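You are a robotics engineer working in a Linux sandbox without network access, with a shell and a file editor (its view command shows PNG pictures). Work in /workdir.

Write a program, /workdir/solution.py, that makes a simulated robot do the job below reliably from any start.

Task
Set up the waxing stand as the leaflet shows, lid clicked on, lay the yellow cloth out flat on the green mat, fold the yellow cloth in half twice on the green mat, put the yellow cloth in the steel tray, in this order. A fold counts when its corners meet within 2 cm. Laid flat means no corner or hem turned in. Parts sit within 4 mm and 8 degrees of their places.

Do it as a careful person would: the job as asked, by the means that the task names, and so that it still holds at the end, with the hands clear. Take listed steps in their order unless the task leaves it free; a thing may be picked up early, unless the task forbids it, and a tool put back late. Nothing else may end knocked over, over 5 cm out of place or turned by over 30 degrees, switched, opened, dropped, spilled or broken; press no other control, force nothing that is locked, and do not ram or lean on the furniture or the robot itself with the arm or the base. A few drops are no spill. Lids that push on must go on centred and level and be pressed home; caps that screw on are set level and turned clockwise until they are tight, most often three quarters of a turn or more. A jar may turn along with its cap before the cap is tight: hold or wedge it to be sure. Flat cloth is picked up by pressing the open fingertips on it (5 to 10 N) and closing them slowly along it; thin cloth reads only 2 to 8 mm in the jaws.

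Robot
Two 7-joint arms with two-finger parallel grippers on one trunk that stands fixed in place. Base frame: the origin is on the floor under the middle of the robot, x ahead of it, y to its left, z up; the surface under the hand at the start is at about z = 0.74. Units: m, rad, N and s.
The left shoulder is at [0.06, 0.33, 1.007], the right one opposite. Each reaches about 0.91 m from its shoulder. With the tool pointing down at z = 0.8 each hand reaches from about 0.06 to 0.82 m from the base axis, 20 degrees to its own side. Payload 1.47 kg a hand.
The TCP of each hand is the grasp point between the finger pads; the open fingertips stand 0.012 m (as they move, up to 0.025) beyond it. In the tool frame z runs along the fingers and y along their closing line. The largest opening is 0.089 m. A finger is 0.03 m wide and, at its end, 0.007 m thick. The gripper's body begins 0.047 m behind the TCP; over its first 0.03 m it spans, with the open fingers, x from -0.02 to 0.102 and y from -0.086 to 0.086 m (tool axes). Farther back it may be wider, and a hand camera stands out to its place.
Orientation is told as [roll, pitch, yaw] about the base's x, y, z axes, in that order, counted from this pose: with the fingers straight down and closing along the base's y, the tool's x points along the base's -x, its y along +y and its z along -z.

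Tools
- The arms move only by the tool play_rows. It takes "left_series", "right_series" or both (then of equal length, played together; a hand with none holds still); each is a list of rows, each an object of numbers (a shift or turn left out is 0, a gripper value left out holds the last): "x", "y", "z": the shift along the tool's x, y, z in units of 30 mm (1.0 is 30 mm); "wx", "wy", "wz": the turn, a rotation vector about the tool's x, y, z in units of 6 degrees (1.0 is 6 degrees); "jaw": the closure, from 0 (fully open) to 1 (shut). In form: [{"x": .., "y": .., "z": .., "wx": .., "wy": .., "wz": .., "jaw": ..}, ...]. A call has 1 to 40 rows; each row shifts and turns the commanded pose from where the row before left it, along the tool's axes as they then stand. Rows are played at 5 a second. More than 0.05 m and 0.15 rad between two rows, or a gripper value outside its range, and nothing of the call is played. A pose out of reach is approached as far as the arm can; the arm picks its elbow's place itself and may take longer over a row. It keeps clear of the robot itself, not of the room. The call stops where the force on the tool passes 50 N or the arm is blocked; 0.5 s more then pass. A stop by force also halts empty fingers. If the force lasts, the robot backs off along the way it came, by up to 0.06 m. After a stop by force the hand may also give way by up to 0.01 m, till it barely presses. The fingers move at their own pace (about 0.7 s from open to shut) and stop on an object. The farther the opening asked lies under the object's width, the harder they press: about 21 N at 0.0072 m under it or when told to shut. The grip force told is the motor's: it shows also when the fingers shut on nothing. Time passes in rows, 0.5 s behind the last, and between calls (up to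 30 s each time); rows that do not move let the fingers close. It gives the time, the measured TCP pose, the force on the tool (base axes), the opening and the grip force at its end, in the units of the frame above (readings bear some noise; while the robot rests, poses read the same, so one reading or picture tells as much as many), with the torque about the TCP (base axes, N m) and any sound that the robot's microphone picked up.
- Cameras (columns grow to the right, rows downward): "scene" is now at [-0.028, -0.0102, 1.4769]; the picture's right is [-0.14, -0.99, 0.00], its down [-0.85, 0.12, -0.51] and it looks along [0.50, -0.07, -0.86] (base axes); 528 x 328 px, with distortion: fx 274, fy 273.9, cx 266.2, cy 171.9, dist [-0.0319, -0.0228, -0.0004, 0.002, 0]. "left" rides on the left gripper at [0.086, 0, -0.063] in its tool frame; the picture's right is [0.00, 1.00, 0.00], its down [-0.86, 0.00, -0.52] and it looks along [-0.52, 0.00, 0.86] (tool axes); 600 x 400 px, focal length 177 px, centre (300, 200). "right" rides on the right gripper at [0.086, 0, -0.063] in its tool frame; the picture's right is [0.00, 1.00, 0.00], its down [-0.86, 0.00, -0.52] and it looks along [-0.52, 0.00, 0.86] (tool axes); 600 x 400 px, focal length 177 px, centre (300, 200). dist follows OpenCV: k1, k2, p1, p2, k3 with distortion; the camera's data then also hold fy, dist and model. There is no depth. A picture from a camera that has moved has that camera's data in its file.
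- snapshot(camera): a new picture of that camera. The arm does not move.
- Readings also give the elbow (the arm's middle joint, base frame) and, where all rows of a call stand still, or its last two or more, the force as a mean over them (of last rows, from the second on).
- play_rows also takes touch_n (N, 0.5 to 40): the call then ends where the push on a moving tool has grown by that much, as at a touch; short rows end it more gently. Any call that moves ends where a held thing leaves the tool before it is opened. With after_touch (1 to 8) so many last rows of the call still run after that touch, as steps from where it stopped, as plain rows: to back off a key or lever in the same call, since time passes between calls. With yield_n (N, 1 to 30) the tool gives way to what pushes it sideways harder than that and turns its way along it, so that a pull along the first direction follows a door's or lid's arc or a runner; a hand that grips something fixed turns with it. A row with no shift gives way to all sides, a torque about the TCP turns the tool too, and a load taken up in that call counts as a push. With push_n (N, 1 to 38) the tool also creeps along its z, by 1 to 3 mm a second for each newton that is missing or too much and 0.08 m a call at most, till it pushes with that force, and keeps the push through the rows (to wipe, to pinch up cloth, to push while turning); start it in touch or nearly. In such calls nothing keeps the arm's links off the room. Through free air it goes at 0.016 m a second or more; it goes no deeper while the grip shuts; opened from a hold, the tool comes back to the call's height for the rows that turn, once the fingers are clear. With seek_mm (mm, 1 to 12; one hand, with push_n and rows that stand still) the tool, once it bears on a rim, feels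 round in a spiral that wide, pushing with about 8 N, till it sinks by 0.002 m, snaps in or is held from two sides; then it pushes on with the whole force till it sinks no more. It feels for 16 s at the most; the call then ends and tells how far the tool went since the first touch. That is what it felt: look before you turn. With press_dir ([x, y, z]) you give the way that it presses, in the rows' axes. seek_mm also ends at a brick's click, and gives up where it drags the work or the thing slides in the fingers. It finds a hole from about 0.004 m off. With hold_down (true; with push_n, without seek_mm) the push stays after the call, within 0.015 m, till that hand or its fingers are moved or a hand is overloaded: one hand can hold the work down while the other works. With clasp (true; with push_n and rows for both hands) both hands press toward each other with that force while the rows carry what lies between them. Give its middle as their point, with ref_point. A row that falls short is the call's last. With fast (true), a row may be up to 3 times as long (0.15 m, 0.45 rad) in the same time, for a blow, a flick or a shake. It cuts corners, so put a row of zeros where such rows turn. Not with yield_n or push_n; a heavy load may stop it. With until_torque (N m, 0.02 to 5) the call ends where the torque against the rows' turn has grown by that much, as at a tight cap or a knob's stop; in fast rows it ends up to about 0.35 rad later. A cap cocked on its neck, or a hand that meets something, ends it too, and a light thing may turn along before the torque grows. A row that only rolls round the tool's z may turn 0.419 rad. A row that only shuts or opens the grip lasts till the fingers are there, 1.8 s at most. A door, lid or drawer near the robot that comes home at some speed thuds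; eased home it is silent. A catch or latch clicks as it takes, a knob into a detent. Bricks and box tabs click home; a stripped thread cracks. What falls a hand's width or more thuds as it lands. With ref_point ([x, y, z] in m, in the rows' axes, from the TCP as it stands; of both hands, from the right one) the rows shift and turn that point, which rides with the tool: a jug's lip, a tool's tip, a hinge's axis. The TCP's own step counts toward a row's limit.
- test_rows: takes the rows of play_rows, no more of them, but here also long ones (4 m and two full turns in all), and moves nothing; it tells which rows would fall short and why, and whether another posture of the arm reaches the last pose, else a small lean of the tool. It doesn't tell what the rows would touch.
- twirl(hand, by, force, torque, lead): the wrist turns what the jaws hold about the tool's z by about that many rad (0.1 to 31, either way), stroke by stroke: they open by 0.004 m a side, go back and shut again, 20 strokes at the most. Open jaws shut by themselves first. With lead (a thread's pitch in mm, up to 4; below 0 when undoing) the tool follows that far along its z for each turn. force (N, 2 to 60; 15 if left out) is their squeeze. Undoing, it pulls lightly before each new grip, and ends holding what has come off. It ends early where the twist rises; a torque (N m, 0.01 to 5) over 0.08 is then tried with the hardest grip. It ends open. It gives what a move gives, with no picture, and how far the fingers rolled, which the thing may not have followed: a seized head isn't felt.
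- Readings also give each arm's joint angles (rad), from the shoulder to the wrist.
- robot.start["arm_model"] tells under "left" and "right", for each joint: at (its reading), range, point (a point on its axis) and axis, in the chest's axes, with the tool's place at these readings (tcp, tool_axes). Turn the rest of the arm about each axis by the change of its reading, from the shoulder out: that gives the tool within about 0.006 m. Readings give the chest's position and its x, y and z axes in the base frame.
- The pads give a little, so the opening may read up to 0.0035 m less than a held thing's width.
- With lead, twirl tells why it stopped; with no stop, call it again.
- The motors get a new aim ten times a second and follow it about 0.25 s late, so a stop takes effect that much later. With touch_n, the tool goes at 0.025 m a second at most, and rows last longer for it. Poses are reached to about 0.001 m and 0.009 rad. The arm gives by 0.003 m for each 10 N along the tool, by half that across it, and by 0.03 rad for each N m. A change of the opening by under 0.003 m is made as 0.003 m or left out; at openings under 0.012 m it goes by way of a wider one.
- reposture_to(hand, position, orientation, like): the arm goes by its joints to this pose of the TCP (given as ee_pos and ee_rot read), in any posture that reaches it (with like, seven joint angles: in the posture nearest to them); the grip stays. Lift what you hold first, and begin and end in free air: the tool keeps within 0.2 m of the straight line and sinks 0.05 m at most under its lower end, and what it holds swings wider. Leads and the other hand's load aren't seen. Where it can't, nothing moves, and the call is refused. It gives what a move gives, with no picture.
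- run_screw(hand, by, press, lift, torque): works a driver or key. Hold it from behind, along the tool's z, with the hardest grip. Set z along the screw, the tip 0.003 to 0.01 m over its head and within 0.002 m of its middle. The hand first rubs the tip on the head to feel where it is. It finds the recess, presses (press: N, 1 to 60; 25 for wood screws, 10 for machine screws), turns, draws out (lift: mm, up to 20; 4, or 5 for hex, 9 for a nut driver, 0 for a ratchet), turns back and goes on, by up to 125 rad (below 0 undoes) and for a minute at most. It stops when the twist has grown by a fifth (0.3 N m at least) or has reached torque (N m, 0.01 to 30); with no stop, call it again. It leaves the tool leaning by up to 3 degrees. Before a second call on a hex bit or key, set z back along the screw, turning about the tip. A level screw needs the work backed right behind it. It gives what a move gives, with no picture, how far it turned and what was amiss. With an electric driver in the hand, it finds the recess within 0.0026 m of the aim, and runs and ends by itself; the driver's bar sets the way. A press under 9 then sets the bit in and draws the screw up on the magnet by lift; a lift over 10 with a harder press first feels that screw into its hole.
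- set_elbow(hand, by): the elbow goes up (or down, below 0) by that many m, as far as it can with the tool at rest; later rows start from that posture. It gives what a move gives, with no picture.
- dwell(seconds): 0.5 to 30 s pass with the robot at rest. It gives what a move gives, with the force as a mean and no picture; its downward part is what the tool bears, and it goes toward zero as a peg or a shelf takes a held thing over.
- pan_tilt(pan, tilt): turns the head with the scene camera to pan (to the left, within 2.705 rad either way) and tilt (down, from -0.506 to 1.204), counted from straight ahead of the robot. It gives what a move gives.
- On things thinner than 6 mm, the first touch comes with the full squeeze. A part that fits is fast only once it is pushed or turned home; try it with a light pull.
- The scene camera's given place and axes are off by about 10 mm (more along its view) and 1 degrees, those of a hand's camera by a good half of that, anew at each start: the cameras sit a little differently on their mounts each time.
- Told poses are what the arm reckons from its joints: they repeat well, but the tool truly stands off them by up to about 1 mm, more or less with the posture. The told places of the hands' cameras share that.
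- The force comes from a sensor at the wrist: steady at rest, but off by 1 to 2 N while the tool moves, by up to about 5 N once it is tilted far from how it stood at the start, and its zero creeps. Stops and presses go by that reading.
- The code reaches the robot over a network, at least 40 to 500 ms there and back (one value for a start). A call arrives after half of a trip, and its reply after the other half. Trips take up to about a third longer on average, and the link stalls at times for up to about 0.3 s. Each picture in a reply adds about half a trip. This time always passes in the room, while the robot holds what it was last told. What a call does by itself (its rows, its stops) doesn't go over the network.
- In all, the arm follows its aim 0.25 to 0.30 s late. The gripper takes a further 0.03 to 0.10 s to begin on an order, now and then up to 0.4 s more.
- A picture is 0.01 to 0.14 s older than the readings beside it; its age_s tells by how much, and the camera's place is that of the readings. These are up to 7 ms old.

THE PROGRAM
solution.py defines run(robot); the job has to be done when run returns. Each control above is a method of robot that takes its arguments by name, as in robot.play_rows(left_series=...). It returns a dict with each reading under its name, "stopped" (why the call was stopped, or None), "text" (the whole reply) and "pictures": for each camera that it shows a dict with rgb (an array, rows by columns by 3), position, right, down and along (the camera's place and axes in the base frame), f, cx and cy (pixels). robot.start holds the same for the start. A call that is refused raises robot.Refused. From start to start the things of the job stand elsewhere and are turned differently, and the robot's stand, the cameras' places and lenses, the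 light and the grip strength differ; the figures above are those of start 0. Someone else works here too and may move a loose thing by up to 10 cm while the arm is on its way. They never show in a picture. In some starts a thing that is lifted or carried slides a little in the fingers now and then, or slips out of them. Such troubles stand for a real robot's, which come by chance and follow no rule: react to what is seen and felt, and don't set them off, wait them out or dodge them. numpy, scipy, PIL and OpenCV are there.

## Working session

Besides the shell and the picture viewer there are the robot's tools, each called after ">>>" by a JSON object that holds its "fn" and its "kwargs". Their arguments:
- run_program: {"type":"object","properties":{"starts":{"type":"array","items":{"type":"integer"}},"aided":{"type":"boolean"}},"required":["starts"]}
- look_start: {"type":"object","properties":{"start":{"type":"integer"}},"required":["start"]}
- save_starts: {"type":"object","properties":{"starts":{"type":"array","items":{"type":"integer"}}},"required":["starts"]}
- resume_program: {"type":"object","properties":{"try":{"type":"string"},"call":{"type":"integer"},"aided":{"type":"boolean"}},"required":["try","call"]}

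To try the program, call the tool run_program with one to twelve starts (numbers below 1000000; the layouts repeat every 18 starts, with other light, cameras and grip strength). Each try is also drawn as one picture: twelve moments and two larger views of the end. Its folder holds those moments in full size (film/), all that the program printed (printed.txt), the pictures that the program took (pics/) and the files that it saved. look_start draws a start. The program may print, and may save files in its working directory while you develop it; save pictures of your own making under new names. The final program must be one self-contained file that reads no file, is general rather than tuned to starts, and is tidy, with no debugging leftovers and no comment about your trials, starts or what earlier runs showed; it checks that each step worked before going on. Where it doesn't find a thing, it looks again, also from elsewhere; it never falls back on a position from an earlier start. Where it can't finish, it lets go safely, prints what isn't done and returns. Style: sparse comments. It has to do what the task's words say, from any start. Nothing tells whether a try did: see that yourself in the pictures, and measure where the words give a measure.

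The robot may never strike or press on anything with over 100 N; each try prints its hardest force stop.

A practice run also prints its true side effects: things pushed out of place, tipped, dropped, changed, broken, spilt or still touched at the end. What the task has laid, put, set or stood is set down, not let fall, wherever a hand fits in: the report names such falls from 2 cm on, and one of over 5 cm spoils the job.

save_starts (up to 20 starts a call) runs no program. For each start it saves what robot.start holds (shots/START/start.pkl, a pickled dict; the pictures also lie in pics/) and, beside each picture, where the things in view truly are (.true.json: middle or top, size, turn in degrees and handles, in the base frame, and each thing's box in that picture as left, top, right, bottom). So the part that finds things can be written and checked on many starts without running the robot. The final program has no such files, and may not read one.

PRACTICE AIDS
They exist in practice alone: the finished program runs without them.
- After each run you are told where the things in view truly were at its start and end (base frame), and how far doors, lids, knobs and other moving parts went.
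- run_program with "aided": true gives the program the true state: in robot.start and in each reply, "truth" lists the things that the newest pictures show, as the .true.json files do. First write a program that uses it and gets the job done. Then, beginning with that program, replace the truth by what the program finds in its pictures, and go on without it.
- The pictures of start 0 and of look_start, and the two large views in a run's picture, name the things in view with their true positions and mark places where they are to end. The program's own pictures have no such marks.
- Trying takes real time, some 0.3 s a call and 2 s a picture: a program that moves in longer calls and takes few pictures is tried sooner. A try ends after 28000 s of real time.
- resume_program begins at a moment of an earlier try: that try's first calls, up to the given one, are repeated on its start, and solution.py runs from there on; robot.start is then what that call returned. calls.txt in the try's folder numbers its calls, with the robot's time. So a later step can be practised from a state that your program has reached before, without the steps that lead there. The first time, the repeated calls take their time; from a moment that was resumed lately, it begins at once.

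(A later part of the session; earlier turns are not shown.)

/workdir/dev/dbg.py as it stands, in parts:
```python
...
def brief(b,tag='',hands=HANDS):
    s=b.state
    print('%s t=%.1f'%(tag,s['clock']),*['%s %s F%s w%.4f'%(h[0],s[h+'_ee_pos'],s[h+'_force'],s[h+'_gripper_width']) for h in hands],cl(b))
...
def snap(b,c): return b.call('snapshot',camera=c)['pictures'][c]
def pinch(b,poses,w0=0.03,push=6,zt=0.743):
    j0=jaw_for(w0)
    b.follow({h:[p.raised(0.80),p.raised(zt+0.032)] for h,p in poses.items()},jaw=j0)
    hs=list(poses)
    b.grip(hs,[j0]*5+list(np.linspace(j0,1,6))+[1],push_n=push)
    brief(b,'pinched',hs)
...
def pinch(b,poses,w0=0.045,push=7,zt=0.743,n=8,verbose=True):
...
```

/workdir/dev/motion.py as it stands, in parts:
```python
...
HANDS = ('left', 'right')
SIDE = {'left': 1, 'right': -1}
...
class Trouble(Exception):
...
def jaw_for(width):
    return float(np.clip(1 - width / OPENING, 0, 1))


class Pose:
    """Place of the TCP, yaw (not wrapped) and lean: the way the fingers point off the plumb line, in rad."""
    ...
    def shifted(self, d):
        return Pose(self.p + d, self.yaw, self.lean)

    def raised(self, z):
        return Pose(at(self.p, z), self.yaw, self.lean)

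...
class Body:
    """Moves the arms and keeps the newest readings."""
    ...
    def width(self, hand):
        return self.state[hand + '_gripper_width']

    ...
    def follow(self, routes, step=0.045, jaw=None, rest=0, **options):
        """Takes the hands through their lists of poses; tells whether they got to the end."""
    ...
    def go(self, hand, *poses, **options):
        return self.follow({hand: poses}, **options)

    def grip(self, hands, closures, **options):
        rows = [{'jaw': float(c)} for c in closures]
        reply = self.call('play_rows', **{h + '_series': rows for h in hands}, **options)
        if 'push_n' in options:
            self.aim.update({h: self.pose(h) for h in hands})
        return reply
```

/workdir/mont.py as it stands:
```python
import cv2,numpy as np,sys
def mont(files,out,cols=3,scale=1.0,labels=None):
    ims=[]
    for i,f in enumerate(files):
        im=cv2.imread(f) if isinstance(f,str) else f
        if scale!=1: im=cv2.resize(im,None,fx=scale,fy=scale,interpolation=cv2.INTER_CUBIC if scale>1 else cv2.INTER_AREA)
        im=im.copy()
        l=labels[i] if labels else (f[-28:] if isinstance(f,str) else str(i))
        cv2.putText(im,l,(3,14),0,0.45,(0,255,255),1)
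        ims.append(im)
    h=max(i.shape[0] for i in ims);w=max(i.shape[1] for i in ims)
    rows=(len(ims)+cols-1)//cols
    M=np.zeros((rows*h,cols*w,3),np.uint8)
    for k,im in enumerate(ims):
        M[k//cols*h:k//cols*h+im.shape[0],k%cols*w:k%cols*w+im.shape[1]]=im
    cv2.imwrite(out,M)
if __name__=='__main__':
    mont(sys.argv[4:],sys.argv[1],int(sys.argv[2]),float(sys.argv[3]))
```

>>> {"fn": "resume_program", "kwargs": {"try": "runs/006_start0", "call": 21, "aided": true}}

```text
start 0: the program ran to its end; ended at 99 s after 50 calls; force stops 0; side effects: wax cloth is still touched; picture: runs/008_start0/film.png
truly, at the start (base frame, m): wax pot middle [0.537, 0.386, 0.769], turned -16.0 degrees; felt dauber middle [0.383, 0.382, 0.777], turned -5.0 degrees; billet rest middle [0.43, 0.245, 0.767], turned 23.0 degrees; billet rest middle [0.6, 0.287, 0.767], turned -104.0 degrees; sample billet middle [0.55, 0.465, 0.752], turned 175.0 degrees; pot lid middle [0.51, 0.237, 0.748], turned -161.0 degrees; yellow cloth middle [0.429, -0.445, 0.763], its own corners [[0.423, -0.402, 0.745], [0.339, -0.497, 0.774], [0.42, -0.467, 0.774], [0.565, -0.412, 0.741]], 28% lying open; green mat top [0.435, -0.055, 0.743], turned -90.0 degrees; wax tray top [0.403, -0.431, 0.744], turned -117.0 degrees; steel tray middle [0.403, -0.431, 0.752], turned -117.0 degrees; leaflet middle [0.789, 0.153, 0.873], turned -90.0 degrees
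truly, at the end (base frame, m): wax pot middle [0.537, 0.386, 0.769], turned -16.0 degrees; felt dauber middle [0.383, 0.382, 0.777], turned -5.0 degrees; billet rest middle [0.43, 0.245, 0.767], turned 23.0 degrees; billet rest middle [0.6, 0.287, 0.767], turned -104.0 degrees; sample billet middle [0.55, 0.465, 0.752], turned 175.0 degrees; pot lid middle [0.51, 0.237, 0.748], turned -161.0 degrees; yellow cloth middle [0.368, -0.077, 0.753], its own corners [[0.431, -0.049, 0.744], [0.54, -0.017, 0.744], [0.47, -0.119, 0.749], [0.24, -0.088, 0.776]], 30% lying open; green mat top [0.435, -0.055, 0.743], turned -90.0 degrees; wax tray top [0.397, -0.435, 0.744], turned -118.0 degrees; steel tray middle [0.397, -0.435, 0.752], turned -118.0 degrees; leaflet middle [0.789, 0.153, 0.873], turned -90.0 degrees
lifted t=40.5 l [0.5133, -0.0297, 0.8158] F[0.1, 0.3, -0.1] w0.0000 ([[0.436, -0.05, 0.744], [0.554, -0.02, 0.745], [0.455, -0.144, 0.755], [0.241, -0.083, 0.768]], 0.37, 0.779)
38.788230895996094
pressed t=48.0 l [0.516, -0.0303, 0.7673] F[-2.0, 2.2, 7.0] w0.0460 ([[0.436, -0.05, 0.744], [0.554, -0.02, 0.745], [0.455, -0.144, 0.755], [0.241, -0.083, 0.768]], 0.37, 0.779)
pinched w0=0.045 push=7 n=8 t=51.0 l [0.5171, -0.0309, 0.7686] F[-0.2, 0.7, 6.7] w0.0021 ([[0.436, -0.049, 0.743], [0.553, -0.029, 0.745], [0.456, -0.143, 0.755], [0.241, -0.083, 0.768]], 0.34, 0.782)
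lifted t=52.5 l [0.5126, -0.0292, 0.8148] F[0.1, 0.2, -0.5] w0.0021 ([[0.436, -0.049, 0.744], [0.548, -0.024, 0.788], [0.455, -0.144, 0.755], [0.241, -0.083, 0.768]], 0.34, 0.808)
78.82861232757568
pressed t=59.9 l [0.4714, -0.0905, 0.7692] F[-1.0, 1.0, 5.8] w0.0304 ([[0.436, -0.049, 0.743], [0.552, -0.029, 0.745], [0.455, -0.145, 0.755], [0.241, -0.083, 0.768]], 0.36, 0.774)
pinched w0=0.030 push=7 n=8 t=64.2 l [0.4724, -0.0902, 0.7691] F[0.2, 0.9, 6.5] w0.0021 ([[0.435, -0.048, 0.744], [0.552, -0.029, 0.745], [0.453, -0.147, 0.756], [0.24, -0.083, 0.769]], 0.35, 0.773)
lifted t=65.6 l [0.4689, -0.0895, 0.8154] F[0.3, -0.1, -0.4] w0.0021 ([[0.435, -0.047, 0.744], [0.553, -0.028, 0.745], [0.466, -0.126, 0.748], [0.24, -0.083, 0.769]], 0.34, 0.805)
123.15962934494019
pressed t=72.9 l [0.4705, -0.0899, 0.7678] F[-0.8, 0.6, 3.3] w0.0451 ([[0.435, -0.048, 0.744], [0.552, -0.028, 0.745], [0.464, -0.127, 0.75], [0.239, -0.083, 0.77]], 0.35, 0.776)
pinched w0=0.045 push=3 n=8 t=75.8 l [0.4699, -0.0904, 0.7691] F[-0.7, 0.3, 3.4] w0.0021 ([[0.435, -0.047, 0.744], [0.553, -0.027, 0.745], [0.466, -0.109, 0.744], [0.239, -0.083, 0.77]], 0.32, 0.78)
lifted t=77.2 l [0.47, -0.0896, 0.8186] F[0.2, 0.0, -0.4] w0.0021 ([[0.435, -0.047, 0.744], [0.553, -0.026, 0.746], [0.465, -0.097, 0.77], [0.239, -0.084, 0.774]], 0.31, 0.821)
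165.67930698394775
pressed t=85.5 l [0.4012, -0.0711, 0.7657] F[-0.3, 0.0, 7.2] w0.0596 ([[0.434, -0.047, 0.744], [0.553, -0.023, 0.744], [0.47, -0.129, 0.745], [0.24, -0.085, 0.774]], 0.33, 0.774)
pinched w0=0.060 push=7 n=8 t=93.1 l [0.4017, -0.0704, 0.7702] F[0.1, 1.0, 8.0] w0.0023 ([[0.433, -0.056, 0.743], [0.548, -0.014, 0.744], [0.469, -0.11, 0.748], [0.24, -0.087, 0.776]], 0.27, 0.786)
lifted t=94.6 l [0.3984, -0.0692, 0.8153] F[-0.1, 0.1, -0.4] w0.0023 ([[0.432, -0.05, 0.746], [0.54, -0.017, 0.746], [0.473, -0.095, 0.774], [0.24, -0.088, 0.777]], 0.26, 0.83)
239.81013226509094
```

```bash
cd /workdir; head -3 runs/008_start0/printed.txt;  python3 mont.py v/a.png 3 0.8 $(ls runs/008_start0/pics/*.png | tail -n 15)
```

```text
pressed t=36.4 l [0.5164, -0.0301, 0.7689] F[-2.5, 1.9, 6.1] w0.0300 ([[0.436, -0.05, 0.744], [0.553, -0.017, 0.744], [0.455, -0.144, 0.755], [0.241, -0.083, 0.768]], 0.37, 0.78)
pinched w0=0.030 push=7 n=6 t=39.0 l [0.5178, -0.0302, 0.7681] F[-0.7, 1.9, 7.2] w0.0000 ([[0.436, -0.05, 0.744], [0.554, -0.022, 0.744], [0.455, -0.144, 0.755], [0.241, -0.083, 0.768]], 0.36, 0.779)
lifted t=40.5 l [0.5133, -0.0297, 0.8158] F[0.1, 0.3, -0.1] w0.0000 ([[0.436, -0.05, 0.744], [0.554, -0.02, 0.745], [0.455, -0.144, 0.755], [0.241, -0.083, 0.768]], 0.37, 0.779)
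```

View /workdir/v/a.png

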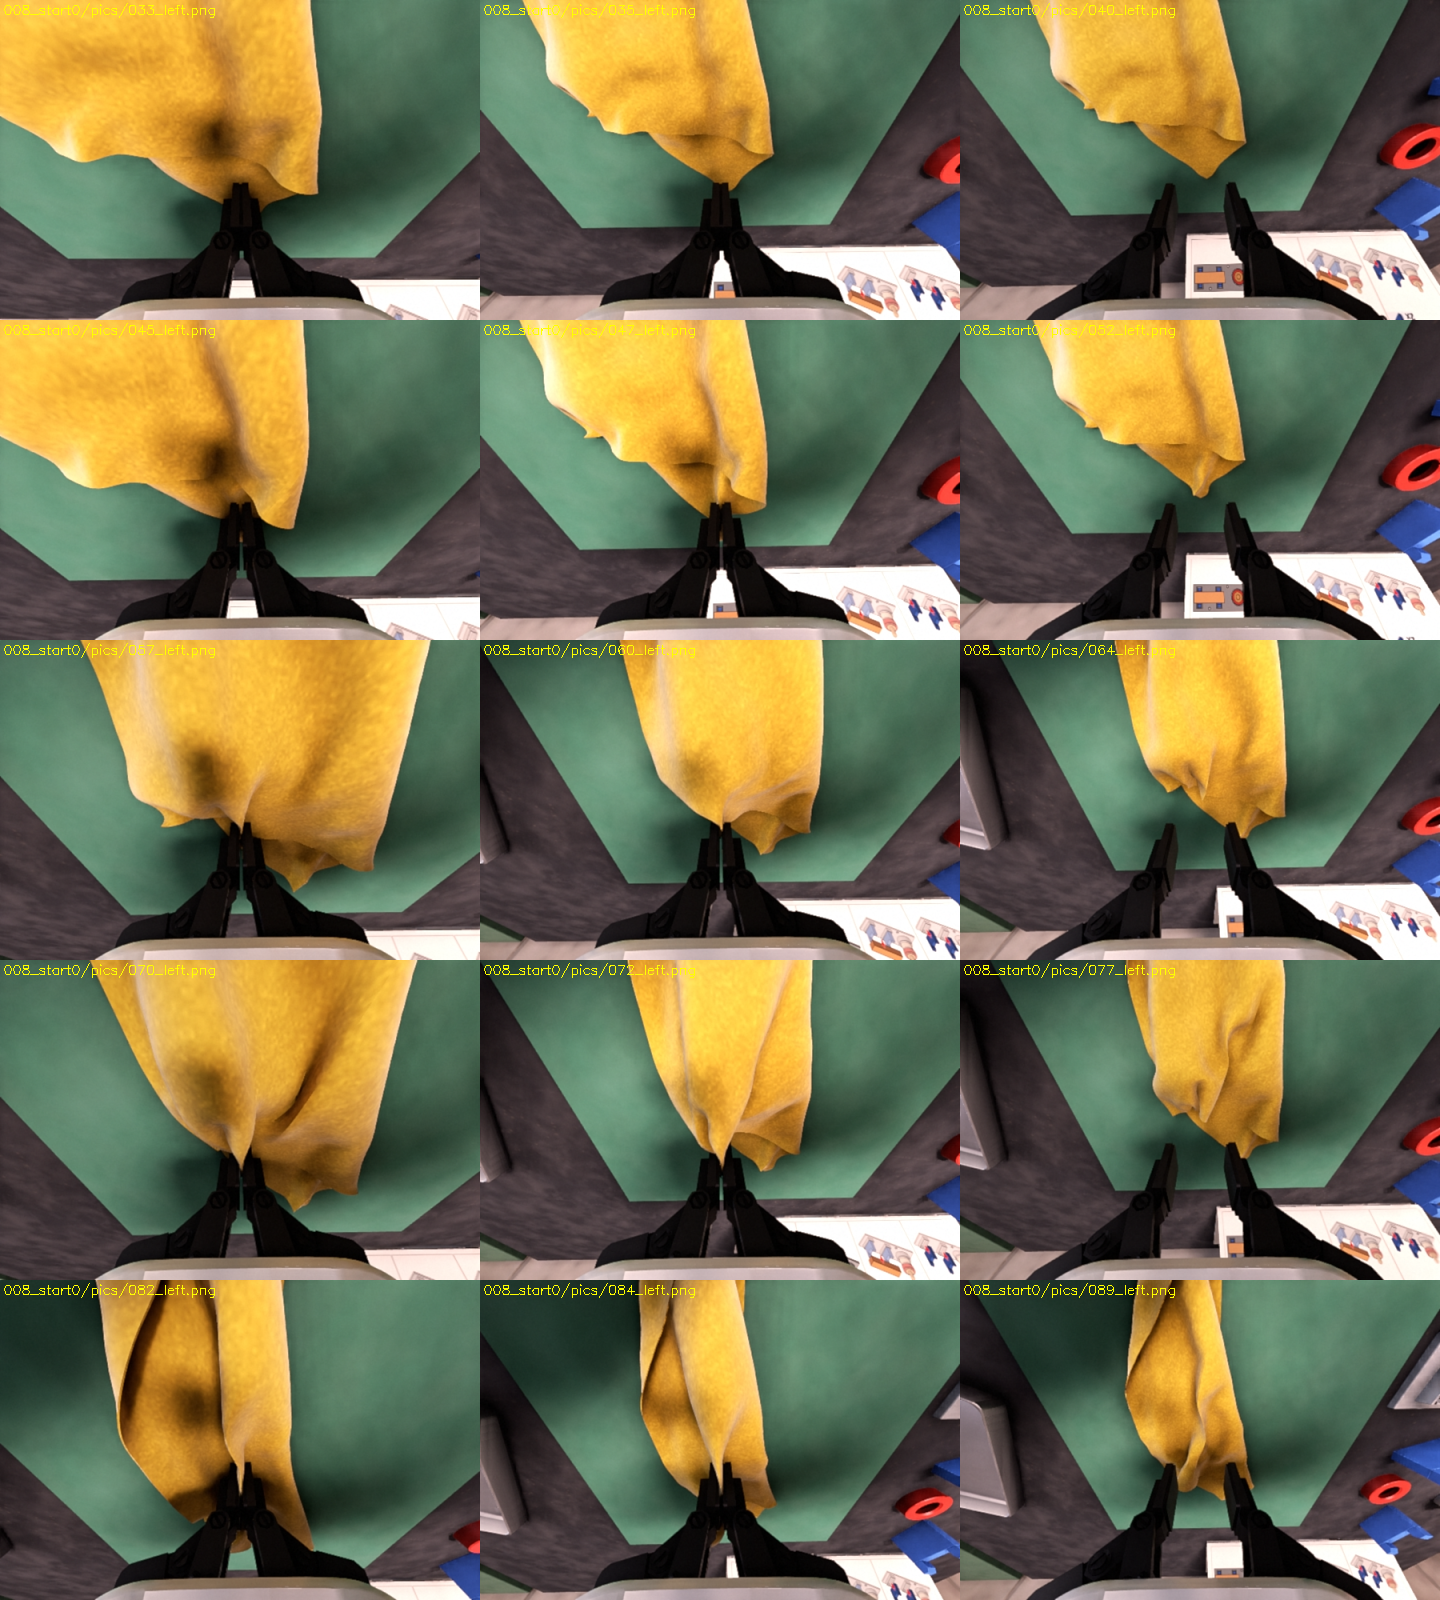

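```bash
cd /workdir; cat dev/motion.py dev/dbg.py > solution.py; cat >> solution.py <<'E'
def run(robot):
    b=Body(robot);t=time.time()
    P=Pose([0.515,-0.03,0.8],0.0)
    pinch(b,{'left':P})
    b.follow({'left':[Pose([0.48,0.0,0.92],0.4),Pose([0.28,0.07,1.03],1.57)],'right':[Pose([0.27,-0.14,0.92],-0.4),Pose([0.28,-0.19,1.03],-1.0)]},step=0.035)
    brief(b);snap(b,'scene')
    b.follow({'left':[Pose([0.28,0.14,1.03],1.57)],'right':[Pose([0.28,-0.26,1.03],-1.0)]},step=0.005,touch_n=3)
    brief(b);snap(b,'scene')
    L,R=b.aim['left'],b.aim['right']
    f=lambda P,x,z,s:Pose([x,P.p[1]-0.005*s,z],P.yaw)
    b.follow({h:[f(P,0.28,0.99,SIDE[h]),f(P,0.50,0.80,SIDE[h]),f(P,0.56,0.775,SIDE[h])] for h,P in(('left',L),('right',R))},step=0.03)
    brief(b);snap(b,'scene')
    b.grip(['left'],[jaw_for(0.04)])
    b.go('left',b.aim['left'].raised(0.85),Pose([0.42,0.05,0.96],0.3))
    brief(b);snap(b,'scene');snap(b,'left')
    print(time.time()-t)
E
```

```text
(no output)
```

>>> {"fn": "resume_program", "kwargs": {"try": "runs/006_start0", "call": 21, "aided": true}}

```text
start 0: the program ran to its end; ended at 70 s after 14 calls; force stops 0; side effects: wax cloth is still touched; picture: runs/009_start0/film.png
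truly, at the start (base frame, m): wax pot middle [0.537, 0.386, 0.769], turned -16.0 degrees; felt dauber middle [0.383, 0.382, 0.777], turned -5.0 degrees; billet rest middle [0.43, 0.245, 0.767], turned 23.0 degrees; billet rest middle [0.6, 0.287, 0.767], turned -104.0 degrees; sample billet middle [0.55, 0.465, 0.752], turned 175.0 degrees; pot lid middle [0.51, 0.237, 0.748], turned -161.0 degrees; yellow cloth middle [0.429, -0.445, 0.763], its own corners [[0.423, -0.402, 0.745], [0.339, -0.497, 0.774], [0.42, -0.467, 0.774], [0.565, -0.412, 0.741]], 28% lying open; green mat top [0.435, -0.055, 0.743], turned -90.0 degrees; wax tray top [0.403, -0.431, 0.744], turned -117.0 degrees; steel tray middle [0.403, -0.431, 0.752], turned -117.0 degrees; leaflet middle [0.789, 0.153, 0.873], turned -90.0 degrees
truly, at the end (base frame, m): wax pot middle [0.537, 0.386, 0.769], turned -16.0 degrees; felt dauber middle [0.383, 0.382, 0.777], turned -5.0 degrees; billet rest middle [0.43, 0.245, 0.767], turned 23.0 degrees; billet rest middle [0.6, 0.287, 0.767], turned -104.0 degrees; sample billet middle [0.55, 0.465, 0.752], turned 175.0 degrees; pot lid middle [0.51, 0.237, 0.748], turned -161.0 degrees; yellow cloth middle [0.395, -0.203, 0.751], its own corners [[0.316, -0.183, 0.762], [0.391, -0.09, 0.745], [0.307, -0.291, 0.741], [0.535, -0.238, 0.744]], 31% lying open; green mat top [0.435, -0.055, 0.743], turned -90.0 degrees; wax tray top [0.397, -0.435, 0.744], turned -118.0 degrees; steel tray middle [0.397, -0.435, 0.752], turned -118.0 degrees; leaflet middle [0.789, 0.153, 0.873], turned -90.0 degrees
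pressed t=36.5 l [0.5169, -0.0302, 0.7674] F[-2.0, 1.0, 7.0] w0.0451 ([[0.436, -0.05, 0.744], [0.553, -0.017, 0.744], [0.455, -0.144, 0.755], [0.241, -0.083, 0.768]], 0.37, 0.78)
pinched w0=0.045 push=7 n=8 t=45.0 l [0.5185, -0.0303, 0.7691] F[-0.4, 1.5, 7.3] w0.0061 ([[0.436, -0.05, 0.743], [0.554, -0.025, 0.751], [0.456, -0.143, 0.755], [0.241, -0.083, 0.769]], 0.35, 0.78)
   >> play_rows ['stopped in row 3 (left hand): the held thing left the tool; the commanded pose is now the measured one']
 t=46.4 l [0.4953, -0.0132, 0.8486] F[0.1, 0.0, 0.0] w0.0000 r [0.2513, -0.1232, 0.8631] F[0.4, 0.2, -0.4] w0.0017 ([[0.433, -0.05, 0.744], [0.552, -0.017, 0.745], [0.455, -0.144, 0.755], [0.261, -0.099, 0.83]], 0.35, 0.845)
 t=60.9 l [0.2794, 0.1399, 1.0301] F[0.1, 0.1, -0.1] w0.0000 r [0.2796, -0.2601, 1.0322] F[0.1, 0.4, -0.3] w0.0017 ([[0.255, -0.172, 0.764], [0.391, -0.09, 0.745], [0.304, -0.29, 0.742], [0.301, -0.241, 0.994]], 0.16, 1.015)
 t=64.9 l [0.5599, 0.1358, 0.775] F[-0.2, 0.2, -0.2] w0.0000 r [0.5608, -0.2545, 0.7785] F[-0.2, -0.1, 0.8] w0.0017 ([[0.316, -0.183, 0.762], [0.391, -0.09, 0.745], [0.307, -0.291, 0.741], [0.535, -0.238, 0.744]], 0.31, 0.781)
 t=69.5 l [0.4201, 0.0502, 0.9605] F[0.3, 0.0, -0.6] w0.0399 r [0.5604, -0.2545, 0.7783] F[0.3, 0.3, 1.0] w0.0017 ([[0.316, -0.183, 0.762], [0.391, -0.09, 0.745], [0.307, -0.291, 0.741], [0.535, -0.238, 0.744]], 0.31, 0.781)
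99.54114937782288
```

```bash
cd /workdir; cat > last.sh <<'E'
#!/bin/bash
# last.sh N cols scale [run]
d=${4:-$(ls -d runs/* | tail -1)}
python3 mont.py v/a.png $2 $3 $(ls $d/pics/*.png | tail -n $1); echo $d
E
chmod +x last.sh; ./last.sh 5 3 0.9
```

```text
runs/009_start0
```

View /workdir/v/a.png

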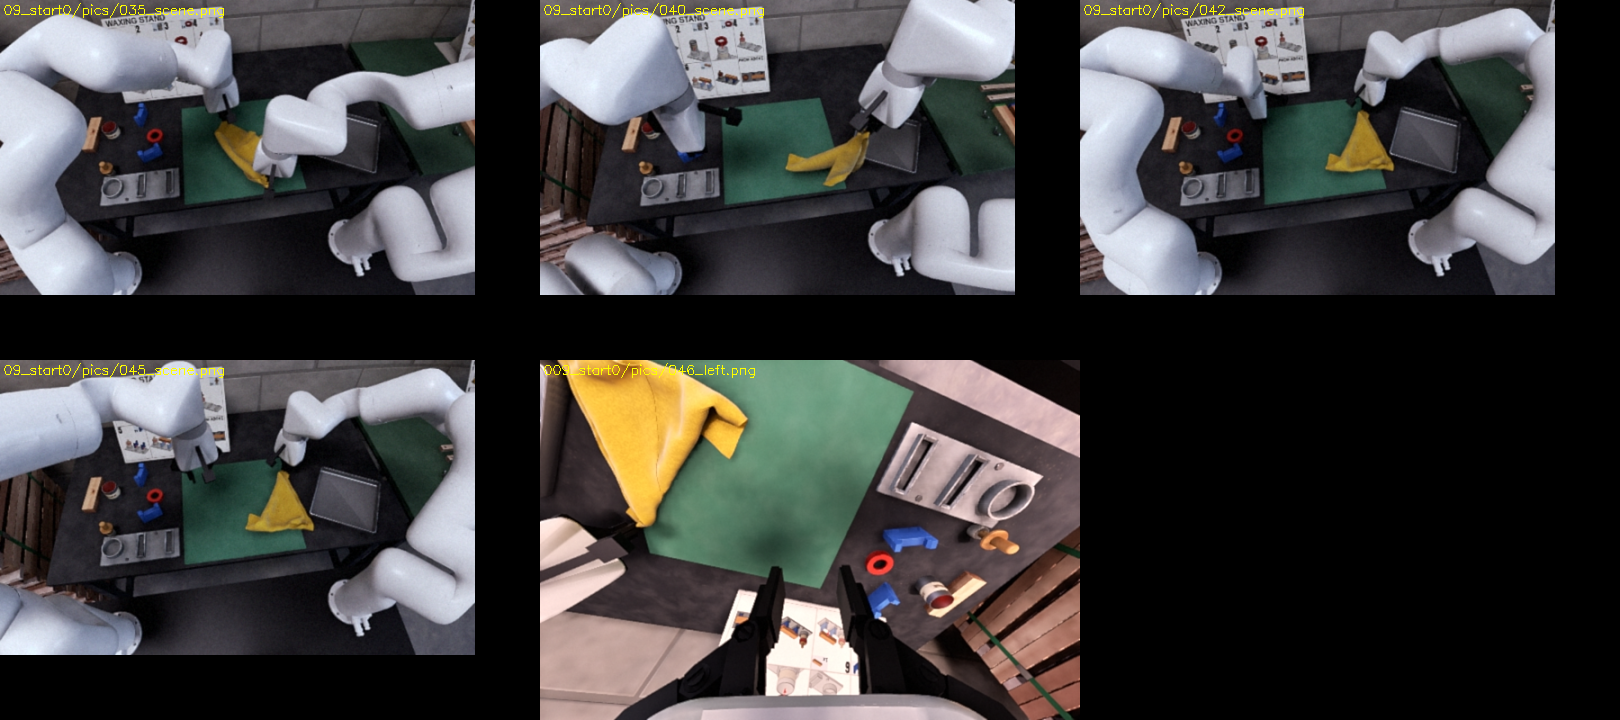

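```bash
cd /workdir; cat >> dev/dbg.py <<'E'
def take(b,h,P,tries=((0.055,5),(0.065,5),(0.075,7))):
    for w0,push in tries:
        pinch(b,{h:P},w0,push,n=6,verbose=False)
        b.go(h,b.aim[h].shifted([0,0,0.03]),step=0.015);brief(b,'lift',[h])
        if b.width(h)>0.001: return True
    raise Trouble('no pinch')
E
cat dev/motion.py dev/dbg.py > solution.py; cat >> solution.py <<'E'
def run(robot):
    b=Body(robot);t=time.time()
    P=Pose([0.51,-0.035,0.8],0.0)
    take(b,'left',P)
    b.follow({'left':[Pose([0.48,0.0,0.92],0.4),Pose([0.28,0.08,1.03],1.57)],'right':[Pose([0.27,-0.14,0.92],-0.4),Pose([0.28,-0.19,1.03],-1.0)]},step=0.035)
    brief(b);snap(b,'scene')
    b.follow({'left':[Pose([0.28,0.13,1.03],1.57)],'right':[Pose([0.28,-0.24,1.03],-1.0)]},step=0.005,touch_n=3)
    brief(b);snap(b,'scene')
    L,R=b.aim['left'],b.aim['right']
    f=lambda P,x,z,s:Pose([x,P.p[1]-0.005*s,z],P.yaw)
    b.follow({h:[f(P,0.28,0.99,SIDE[h]),f(P,0.50,0.80,SIDE[h]),f(P,0.56,0.775,SIDE[h])] for h,P in(('left',L),('right',R))},step=0.03)
    brief(b);snap(b,'scene')
    b.grip(['left'],[jaw_for(0.04)])
    b.go('left',b.aim['left'].raised(0.85),Pose([0.42,0.05,0.96],0.3))
    brief(b);snap(b,'scene');snap(b,'left')
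    print(time.time()-t)
E
```

```text
(no output)
```

>>> {"fn": "resume_program", "kwargs": {"try": "runs/006_start0", "call": 21, "aided": true}}

```text
start 0: the program ran to its end; ended at 61 s after 14 calls; force stops 0; side effects: wax cloth is still touched; picture: runs/010_start0/film.png
truly, at the start (base frame, m): wax pot middle [0.537, 0.386, 0.769], turned -16.0 degrees; felt dauber middle [0.383, 0.382, 0.777], turned -5.0 degrees; billet rest middle [0.43, 0.245, 0.767], turned 23.0 degrees; billet rest middle [0.6, 0.287, 0.767], turned -104.0 degrees; sample billet middle [0.55, 0.465, 0.752], turned 175.0 degrees; pot lid middle [0.51, 0.237, 0.748], turned -161.0 degrees; yellow cloth middle [0.429, -0.445, 0.763], its own corners [[0.423, -0.402, 0.745], [0.339, -0.497, 0.774], [0.42, -0.467, 0.774], [0.565, -0.412, 0.741]], 28% lying open; green mat top [0.435, -0.055, 0.743], turned -90.0 degrees; wax tray top [0.403, -0.431, 0.744], turned -117.0 degrees; steel tray middle [0.403, -0.431, 0.752], turned -117.0 degrees; leaflet middle [0.789, 0.153, 0.873], turned -90.0 degrees
truly, at the end (base frame, m): wax pot middle [0.537, 0.386, 0.769], turned -16.0 degrees; felt dauber middle [0.383, 0.382, 0.777], turned -5.0 degrees; billet rest middle [0.43, 0.245, 0.767], turned 23.0 degrees; billet rest middle [0.6, 0.287, 0.767], turned -104.0 degrees; sample billet middle [0.55, 0.465, 0.752], turned 175.0 degrees; pot lid middle [0.51, 0.237, 0.748], turned -161.0 degrees; yellow cloth middle [0.501, -0.046, 0.749], its own corners [[0.477, 0.016, 0.747], [0.511, 0.138, 0.767], [0.354, -0.022, 0.744], [0.531, -0.214, 0.744]], 44% lying open; green mat top [0.435, -0.055, 0.743], turned -90.0 degrees; wax tray top [0.397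, -0.435, 0.744], turned -118.0 degrees; steel tray middle [0.397, -0.435, 0.752], turned -118.0 degrees; leaflet middle [0.789, 0.153, 0.873], turned -90.0 degrees
pinched w0=0.055 push=5 n=6 t=44.6 l [0.5127, -0.0349, 0.7687] F[-0.2, 1.3, 4.9] w0.0021 ([[0.436, -0.05, 0.743], [0.554, -0.024, 0.744], [0.456, -0.143, 0.755], [0.241, -0.083, 0.768]], 0.35, 0.779)
lift t=45.8 l [0.5115, -0.0346, 0.795] F[0.0, 0.0, -0.1] w0.0021 ([[0.436, -0.049, 0.744], [0.549, -0.032, 0.755], [0.455, -0.143, 0.755], [0.241, -0.083, 0.768]], 0.35, 0.787)
 t=49.5 l [0.2799, 0.0793, 1.0286] F[0.2, -0.1, -0.4] w0.0021 r [0.2791, -0.1905, 1.0303] F[0.3, 0.1, -0.3] w0.0017 ([[0.241, -0.042, 0.795], [0.272, 0.115, 0.989], [0.303, 0.019, 0.835], [0.301, -0.174, 0.99]], 0.21, 1.013)
 t=52.3 l [0.2803, 0.1296, 1.0283] F[0.0, -0.9, 0.0] w0.0021 r [0.2782, -0.2403, 1.0297] F[0.4, 0.9, -0.4] w0.0017 ([[0.199, -0.044, 0.872], [0.261, 0.16, 0.992], [0.277, -0.027, 0.814], [0.298, -0.224, 0.985]], 0.18, 1.017)
 t=56.1 l [0.5593, 0.1248, 0.7723] F[-1.7, 0.2, 3.1] w0.0021 r [0.5595, -0.2346, 0.7763] F[-0.5, 0.0, 2.4] w0.0017 ([[0.482, 0.026, 0.747], [0.537, 0.153, 0.744], [0.353, -0.021, 0.744], [0.53, -0.214, 0.743]], 0.44, 0.774)
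 t=60.8 l [0.4198, 0.0495, 0.9571] F[0.4, 0.4, -0.5] w0.0399 r [0.5594, -0.2354, 0.7765] F[-0.2, 0.0, 1.9] w0.0017 ([[0.477, 0.016, 0.747], [0.511, 0.138, 0.767], [0.354, -0.022, 0.744], [0.531, -0.214, 0.744]], 0.44, 0.774)
71.40261054039001
```

```bash
cd /workdir; ./last.sh 5 3 0.9
```

```text
runs/010_start0
```

View /workdir/v/a.png

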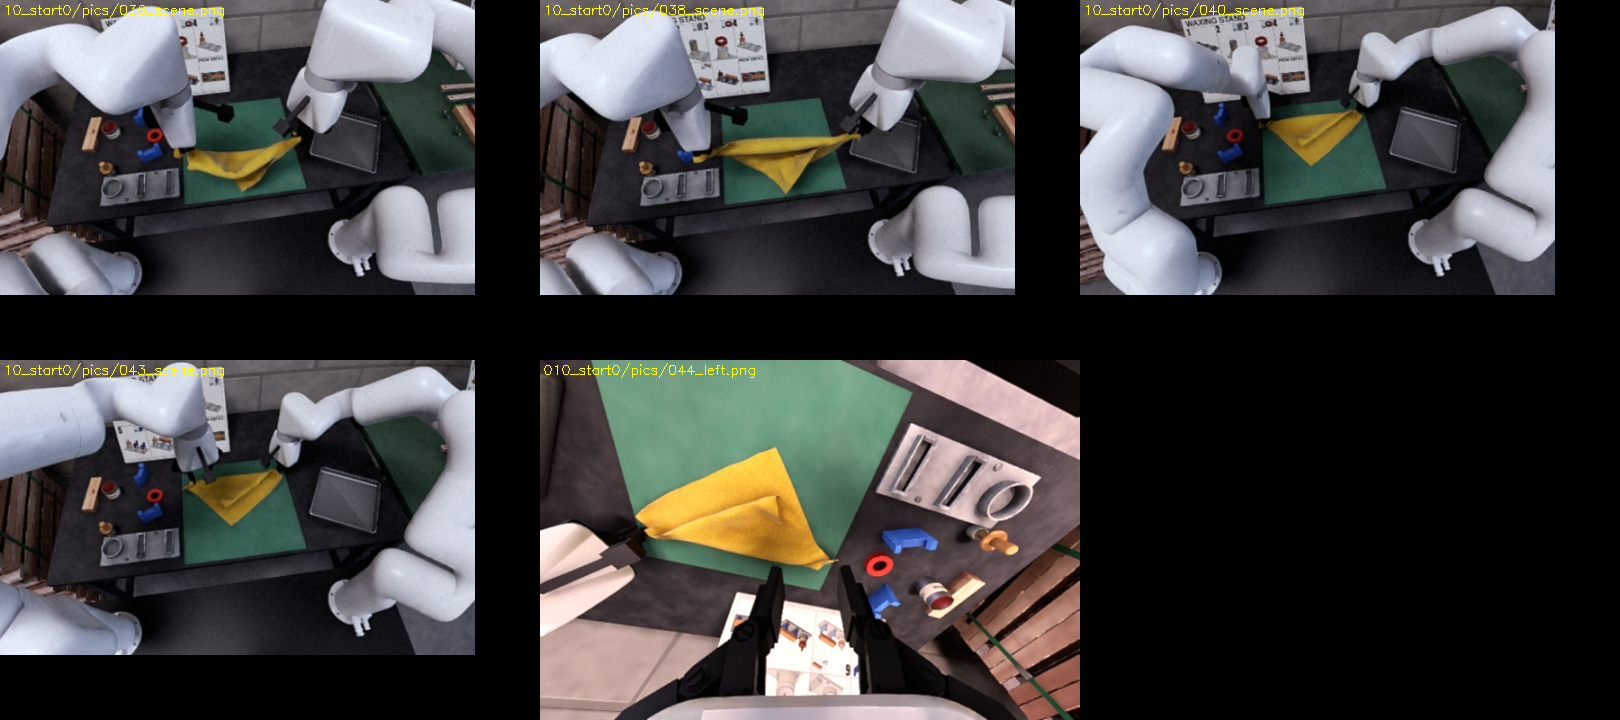

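```bash
cd /workdir; tail -2 runs/010_start0/calls.txt; cat dev/motion.py dev/dbg.py > solution.py; cat >> solution.py <<'E'
def run(robot):
    b=Body(robot);t=time.time()
    P=Pose([0.385,-0.028,0.8],0.0)
    take(b,'left',P);snap(b,'left')
    b.follow({'left':[Pose([0.36,0.0,0.92],0.2),Pose([0.27,0.04,1.06],0.8)],'right':[Pose([0.47,-0.20,0.92],-1.0),Pose([0.27,-0.15,1.06],-0.8)]},step=0.035)
    brief(b);snap(b,'scene')
    b.follow({'left':[Pose([0.27,0.08,1.06],0.8)],'right':[Pose([0.27,-0.19,1.06],-0.8)]},step=0.005,touch_n=1.5)
    brief(b);snap(b,'scene')
    L,R=b.aim['left'],b.aim['right']
    f=lambda P,x,z,s:Pose([x,P.p[1]-0.003*s,z],P.yaw)
    b.follow({h:[f(P,0.27,1.02,SIDE[h]),f(P,0.50,0.80,SIDE[h]),f(P,0.56,0.776,SIDE[h])] for h,P in(('left',L),('right',R))},step=0.03)
    brief(b);snap(b,'scene')
    b.grip(HANDS,[1,1,1]+list(np.linspace(1,jaw_for(0.05),6)),push_n=3)
    brief(b)
    b.follow({h:[b.aim[h].raised(0.85),Pose([0.46,0.17*SIDE[h]-0.055,1.0],0.3*SIDE[h])] for h in HANDS})
    brief(b);snap(b,'scene');snap(b,'left')
    print(time.time()-t)
E
```

```text
34 60.9 s snapshot
35 61.1 s snapshot
```

>>> {"fn": "resume_program", "kwargs": {"try": "runs/010_start0", "call": 35, "aided": true}}

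```text
start 0: the program ran to its end; ended at 91 s after 15 calls; force stops 0; side effects: none; picture: runs/011_start0/film.png
truly, at the start (base frame, m): wax pot middle [0.537, 0.386, 0.769], turned -16.0 degrees; felt dauber middle [0.383, 0.382, 0.777], turned -5.0 degrees; billet rest middle [0.43, 0.245, 0.767], turned 23.0 degrees; billet rest middle [0.6, 0.287, 0.767], turned -104.0 degrees; sample billet middle [0.55, 0.465, 0.752], turned 175.0 degrees; pot lid middle [0.51, 0.237, 0.748], turned -161.0 degrees; yellow cloth middle [0.429, -0.445, 0.763], its own corners [[0.423, -0.402, 0.745], [0.339, -0.497, 0.774], [0.42, -0.467, 0.774], [0.565, -0.412, 0.741]], 28% lying open; green mat top [0.435, -0.055, 0.743], turned -90.0 degrees; wax tray top [0.403, -0.431, 0.744], turned -117.0 degrees; steel tray middle [0.403, -0.431, 0.752], turned -117.0 degrees; leaflet middle [0.789, 0.153, 0.873], turned -90.0 degrees
truly, at the end (base frame, m): wax pot middle [0.537, 0.386, 0.769], turned -16.0 degrees; felt dauber middle [0.383, 0.382, 0.777], turned -5.0 degrees; billet rest middle [0.43, 0.245, 0.767], turned 23.0 degrees; billet rest middle [0.6, 0.287, 0.767], turned -104.0 degrees; sample billet middle [0.55, 0.465, 0.752], turned 175.0 degrees; pot lid middle [0.51, 0.237, 0.748], turned -161.0 degrees; yellow cloth middle [0.456, -0.037, 0.748], its own corners [[0.31, -0.181, 0.747], [0.317, 0.106, 0.744], [0.514, 0.056, 0.754], [0.531, -0.146, 0.747]], 71% lying open; green mat top [0.435, -0.055, 0.743], turned -90.0 degrees; wax tray top [0.397, -0.435, 0.744], turned -118.0 degrees; steel tray middle [0.397, -0.435, 0.752], turned -118.0 degrees; leaflet middle [0.789, 0.153, 0.873], turned -90.0 degrees
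pinched w0=0.055 push=5 n=6 t=73.4 l [0.3853, -0.0297, 0.7688] F[0.1, 0.1, 4.8] w0.0023 ([[0.476, 0.009, 0.76], [0.491, 0.13, 0.764], [0.358, -0.027, 0.761], [0.531, -0.214, 0.743]], 0.4, 0.774)
lift t=74.4 l [0.3849, -0.0289, 0.7953] F[1.2, -1.3, -0.6] w0.0023 ([[0.478, 0.007, 0.763], [0.49, 0.129, 0.764], [0.358, -0.027, 0.787], [0.531, -0.213, 0.744]], 0.4, 0.787)
 t=77.9 l [0.2697, 0.0422, 1.0558] F[0.1, 0.0, -0.1] w0.0023 r [0.2702, -0.1486, 1.0587] F[0.2, -0.3, -0.5] w0.0017 ([[0.238, -0.123, 0.788], [0.246, 0.082, 0.771], [0.249, 0.024, 1.048], [0.252, -0.124, 1.009]], 0.13, 1.048)
   >> play_rows ["stopped in row 6 (right hand): the force on the tool changed by as much as was asked; the commanded pose now lies on the row's line, as far along as the tool got"]
 t=80.0 l [0.2697, 0.0636, 1.0586] F[0.2, -0.4, -0.5] w0.0023 r [0.2706, -0.1697, 1.0587] F[0.2, 0.0, -0.2] w0.0017 ([[0.249, -0.157, 0.79], [0.283, 0.09, 0.764], [0.249, 0.045, 1.051], [0.26, -0.141, 1.008]], 0.12, 1.051)
 t=84.2 l [0.5611, 0.0606, 0.7765] F[-0.1, -0.5, -0.3] w0.0023 r [0.5598, -0.1691, 0.7766] F[-0.5, 0.1, 1.1] w0.0017 ([[0.31, -0.181, 0.747], [0.316, 0.105, 0.744], [0.541, 0.042, 0.769], [0.529, -0.15, 0.747]], 0.7, 0.769)
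 t=88.1 l [0.5611, 0.0609, 0.7679] F[-0.3, -0.2, 0.8] w0.0500 r [0.5597, -0.1692, 0.7655] F[-0.4, -0.2, 2.0] w0.0500 ([[0.31, -0.181, 0.747], [0.317, 0.106, 0.744], [0.516, 0.053, 0.757], [0.531, -0.146, 0.747]], 0.71, 0.769)
 t=90.4 l [0.4603, 0.1162, 0.9994] F[0.3, -0.2, -0.2] w0.0500 r [0.4598, -0.2249, 0.9995] F[0.1, 0.1, -0.1] w0.0504 ([[0.31, -0.181, 0.747], [0.317, 0.106, 0.744], [0.514, 0.056, 0.754], [0.531, -0.146, 0.747]], 0.71, 0.769)
69.32513427734375
```

```bash
cd /workdir; ./last.sh 6 3 0.9
```

```text
runs/011_start0
```

View /workdir/v/a.png

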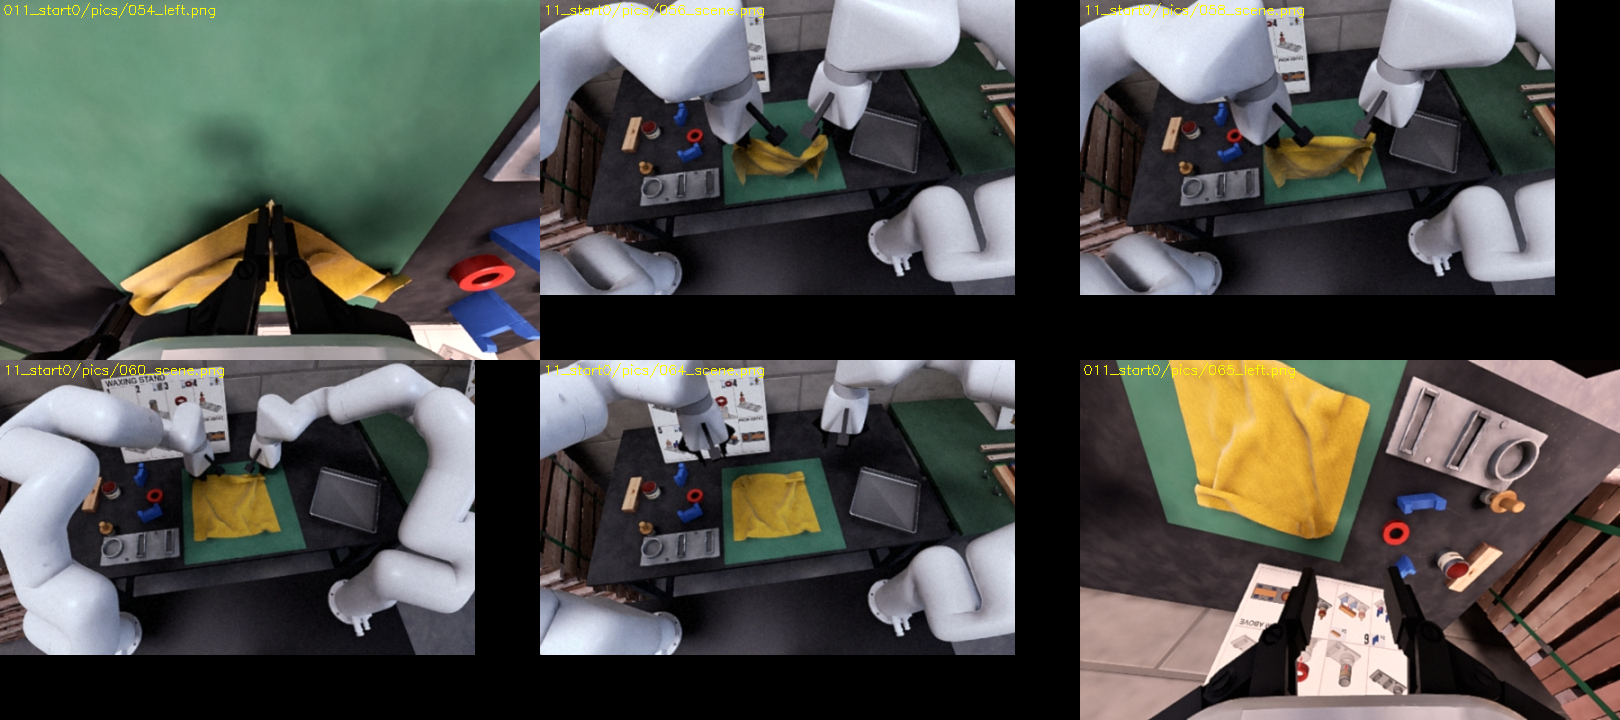

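```bash
cd /workdir; tail -1 runs/011_start0/calls.txt; cat dev/motion.py dev/dbg.py > solution.py; cat >> solution.py <<'E'
def run(robot):
    b=Body(robot);t=time.time()
    d=0.015/2**.5
    P={'left':Pose([0.317+d,0.106-d,0.8],0.785),'right':Pose([0.31+d,-0.181+d,0.8],-0.785)}
    b.follow({h:[P[h].raised(0.83)] for h in HANDS},jaw=jaw_for(0.05));snap(b,'left');snap(b,'right')
    pinch(b,P,0.05,5,n=6);snap(b,'left');snap(b,'right')
    b.follow({h:[P[h].raised(0.81)] for h in HANDS},step=0.015);brief(b);snap(b,'left');snap(b,'right')
    if min(b.width(h) for h in HANDS)<0.001: return
    f=lambda P,x,z,s:Pose([x,-0.055+0.135*s,z],P.yaw)
    b.follow({h:[f(P[h],0.40,0.95,SIDE[h]),f(P[h],0.57,1.07,SIDE[h])] for h in HANDS},step=0.03);brief(b);snap(b,'scene')
    b.follow({h:[f(P[h],0.57,1.03,SIDE[h]),f(P[h],0.34,0.81,SIDE[h]),f(P[h],0.29,0.78,SIDE[h])] for h in HANDS},step=0.03);brief(b);snap(b,'left');snap(b,'right')
    b.grip(HANDS,[jaw_for(0.04)])
    brief(b)
    b.follow({h:[b.aim[h].raised(0.83)] for h in HANDS});snap(b,'left');snap(b,'right')
    b.follow({h:[Pose([0.46,0.17*SIDE[h]-0.055,1.0],0.3*SIDE[h])] for h in HANDS})
    brief(b);snap(b,'scene')
    print(time.time()-t)
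E
```

```text
50 90.7 s snapshot
```

>>> {"fn": "resume_program", "kwargs": {"try": "runs/011_start0", "call": 50, "aided": true}}

```text
start 0: the program ran to its end; ended at 114 s after 22 calls; force stops 0; side effects: none; picture: runs/012_start0/film.png
truly, at the start (base frame, m): wax pot middle [0.537, 0.386, 0.769], turned -16.0 degrees; felt dauber middle [0.383, 0.382, 0.777], turned -5.0 degrees; billet rest middle [0.43, 0.245, 0.767], turned 23.0 degrees; billet rest middle [0.6, 0.287, 0.767], turned -104.0 degrees; sample billet middle [0.55, 0.465, 0.752], turned 175.0 degrees; pot lid middle [0.51, 0.237, 0.748], turned -161.0 degrees; yellow cloth middle [0.429, -0.445, 0.763], its own corners [[0.423, -0.402, 0.745], [0.339, -0.497, 0.774], [0.42, -0.467, 0.774], [0.565, -0.412, 0.741]], 28% lying open; green mat top [0.435, -0.055, 0.743], turned -90.0 degrees; wax tray top [0.403, -0.431, 0.744], turned -117.0 degrees; steel tray middle [0.403, -0.431, 0.752], turned -117.0 degrees; leaflet middle [0.789, 0.153, 0.873], turned -90.0 degrees
truly, at the end (base frame, m): wax pot middle [0.537, 0.386, 0.769], turned -16.0 degrees; felt dauber middle [0.383, 0.382, 0.777], turned -5.0 degrees; billet rest middle [0.43, 0.245, 0.767], turned 23.0 degrees; billet rest middle [0.6, 0.287, 0.767], turned -104.0 degrees; sample billet middle [0.55, 0.465, 0.752], turned 175.0 degrees; pot lid middle [0.51, 0.237, 0.748], turned -161.0 degrees; yellow cloth middle [0.417, -0.045, 0.746], its own corners [[0.271, -0.2, 0.757], [0.279, 0.087, 0.744], [0.565, 0.117, 0.747], [0.557, -0.17, 0.768]], 93% lying open; green mat top [0.435, -0.055, 0.743], turned -90.0 degrees; wax tray top [0.397, -0.435, 0.744], turned -118.0 degrees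; steel tray middle [0.397, -0.435, 0.752], turned -118.0 degrees; leaflet middle [0.789, 0.153, 0.873], turned -90.0 degrees
pressed t=96.3 l [0.3287, 0.0948, 0.766] F[-0.3, -0.4, 4.4] w0.0504 r [0.3219, -0.1687, 0.7658] F[0.2, 0.2, 5.0] w0.0508 ([[0.311, -0.181, 0.75], [0.317, 0.106, 0.745], [0.514, 0.056, 0.754], [0.531, -0.146, 0.747]], 0.71, 0.769)
pinched w0=0.050 push=5 n=6 t=100.0 l [0.3301, 0.094, 0.7687] F[2.2, -1.8, 4.7] w0.0021 r [0.3223, -0.1686, 0.7685] F[1.3, 1.3, 4.9] w0.0017 ([[0.322, -0.167, 0.748], [0.331, 0.094, 0.746], [0.508, 0.061, 0.75], [0.524, -0.148, 0.746]], 0.75, 0.769)
 t=101.7 l [0.3254, 0.0968, 0.8063] F[0.2, -0.2, -0.4] w0.0021 r [0.3196, -0.1712, 0.8085] F[0.6, 0.3, -0.4] w0.0017 ([[0.319, -0.17, 0.789], [0.326, 0.098, 0.784], [0.497, 0.063, 0.751], [0.514, -0.15, 0.746]], 0.74, 0.8)
 t=105.3 l [0.5701, 0.0792, 1.0703] F[-0.5, -0.3, 0.0] w0.0021 r [0.5709, -0.1907, 1.0663] F[0.2, 0.4, 0.2] w0.0017 ([[0.57, -0.19, 1.046], [0.57, 0.08, 1.048], [0.627, 0.125, 0.784], [0.639, -0.148, 0.769]], 0.23, 1.064)
 t=109.1 l [0.29, 0.0807, 0.7796] F[0.0, -0.4, -0.1] w0.0021 r [0.2881, -0.1913, 0.7779] F[0.5, 0.9, 0.4] w0.0017 ([[0.288, -0.19, 0.758], [0.29, 0.081, 0.757], [0.565, 0.117, 0.747], [0.557, -0.17, 0.768]], 0.92, 0.773)
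 t=110.8 l [0.2902, 0.0807, 0.7797] F[0.0, 0.3, 0.1] w0.0399 r [0.2879, -0.1915, 0.7776] F[0.5, -0.1, 0.1] w0.0397 ([[0.272, -0.2, 0.757], [0.279, 0.087, 0.744], [0.565, 0.117, 0.747], [0.557, -0.17, 0.768]], 0.93, 0.768)
 t=114.2 l [0.4609, 0.1149, 0.9997] F[-0.2, -0.1, -0.1] w0.0399 r [0.46, -0.2256, 0.9967] F[0.3, 0.4, 0.2] w0.0397 ([[0.271, -0.2, 0.757], [0.279, 0.087, 0.744], [0.565, 0.117, 0.747], [0.557, -0.17, 0.768]], 0.93, 0.768)
57.312357664108276
```

```bash
cd /workdir; ./last.sh 12 4 0.7
```

```text
runs/012_start0
```

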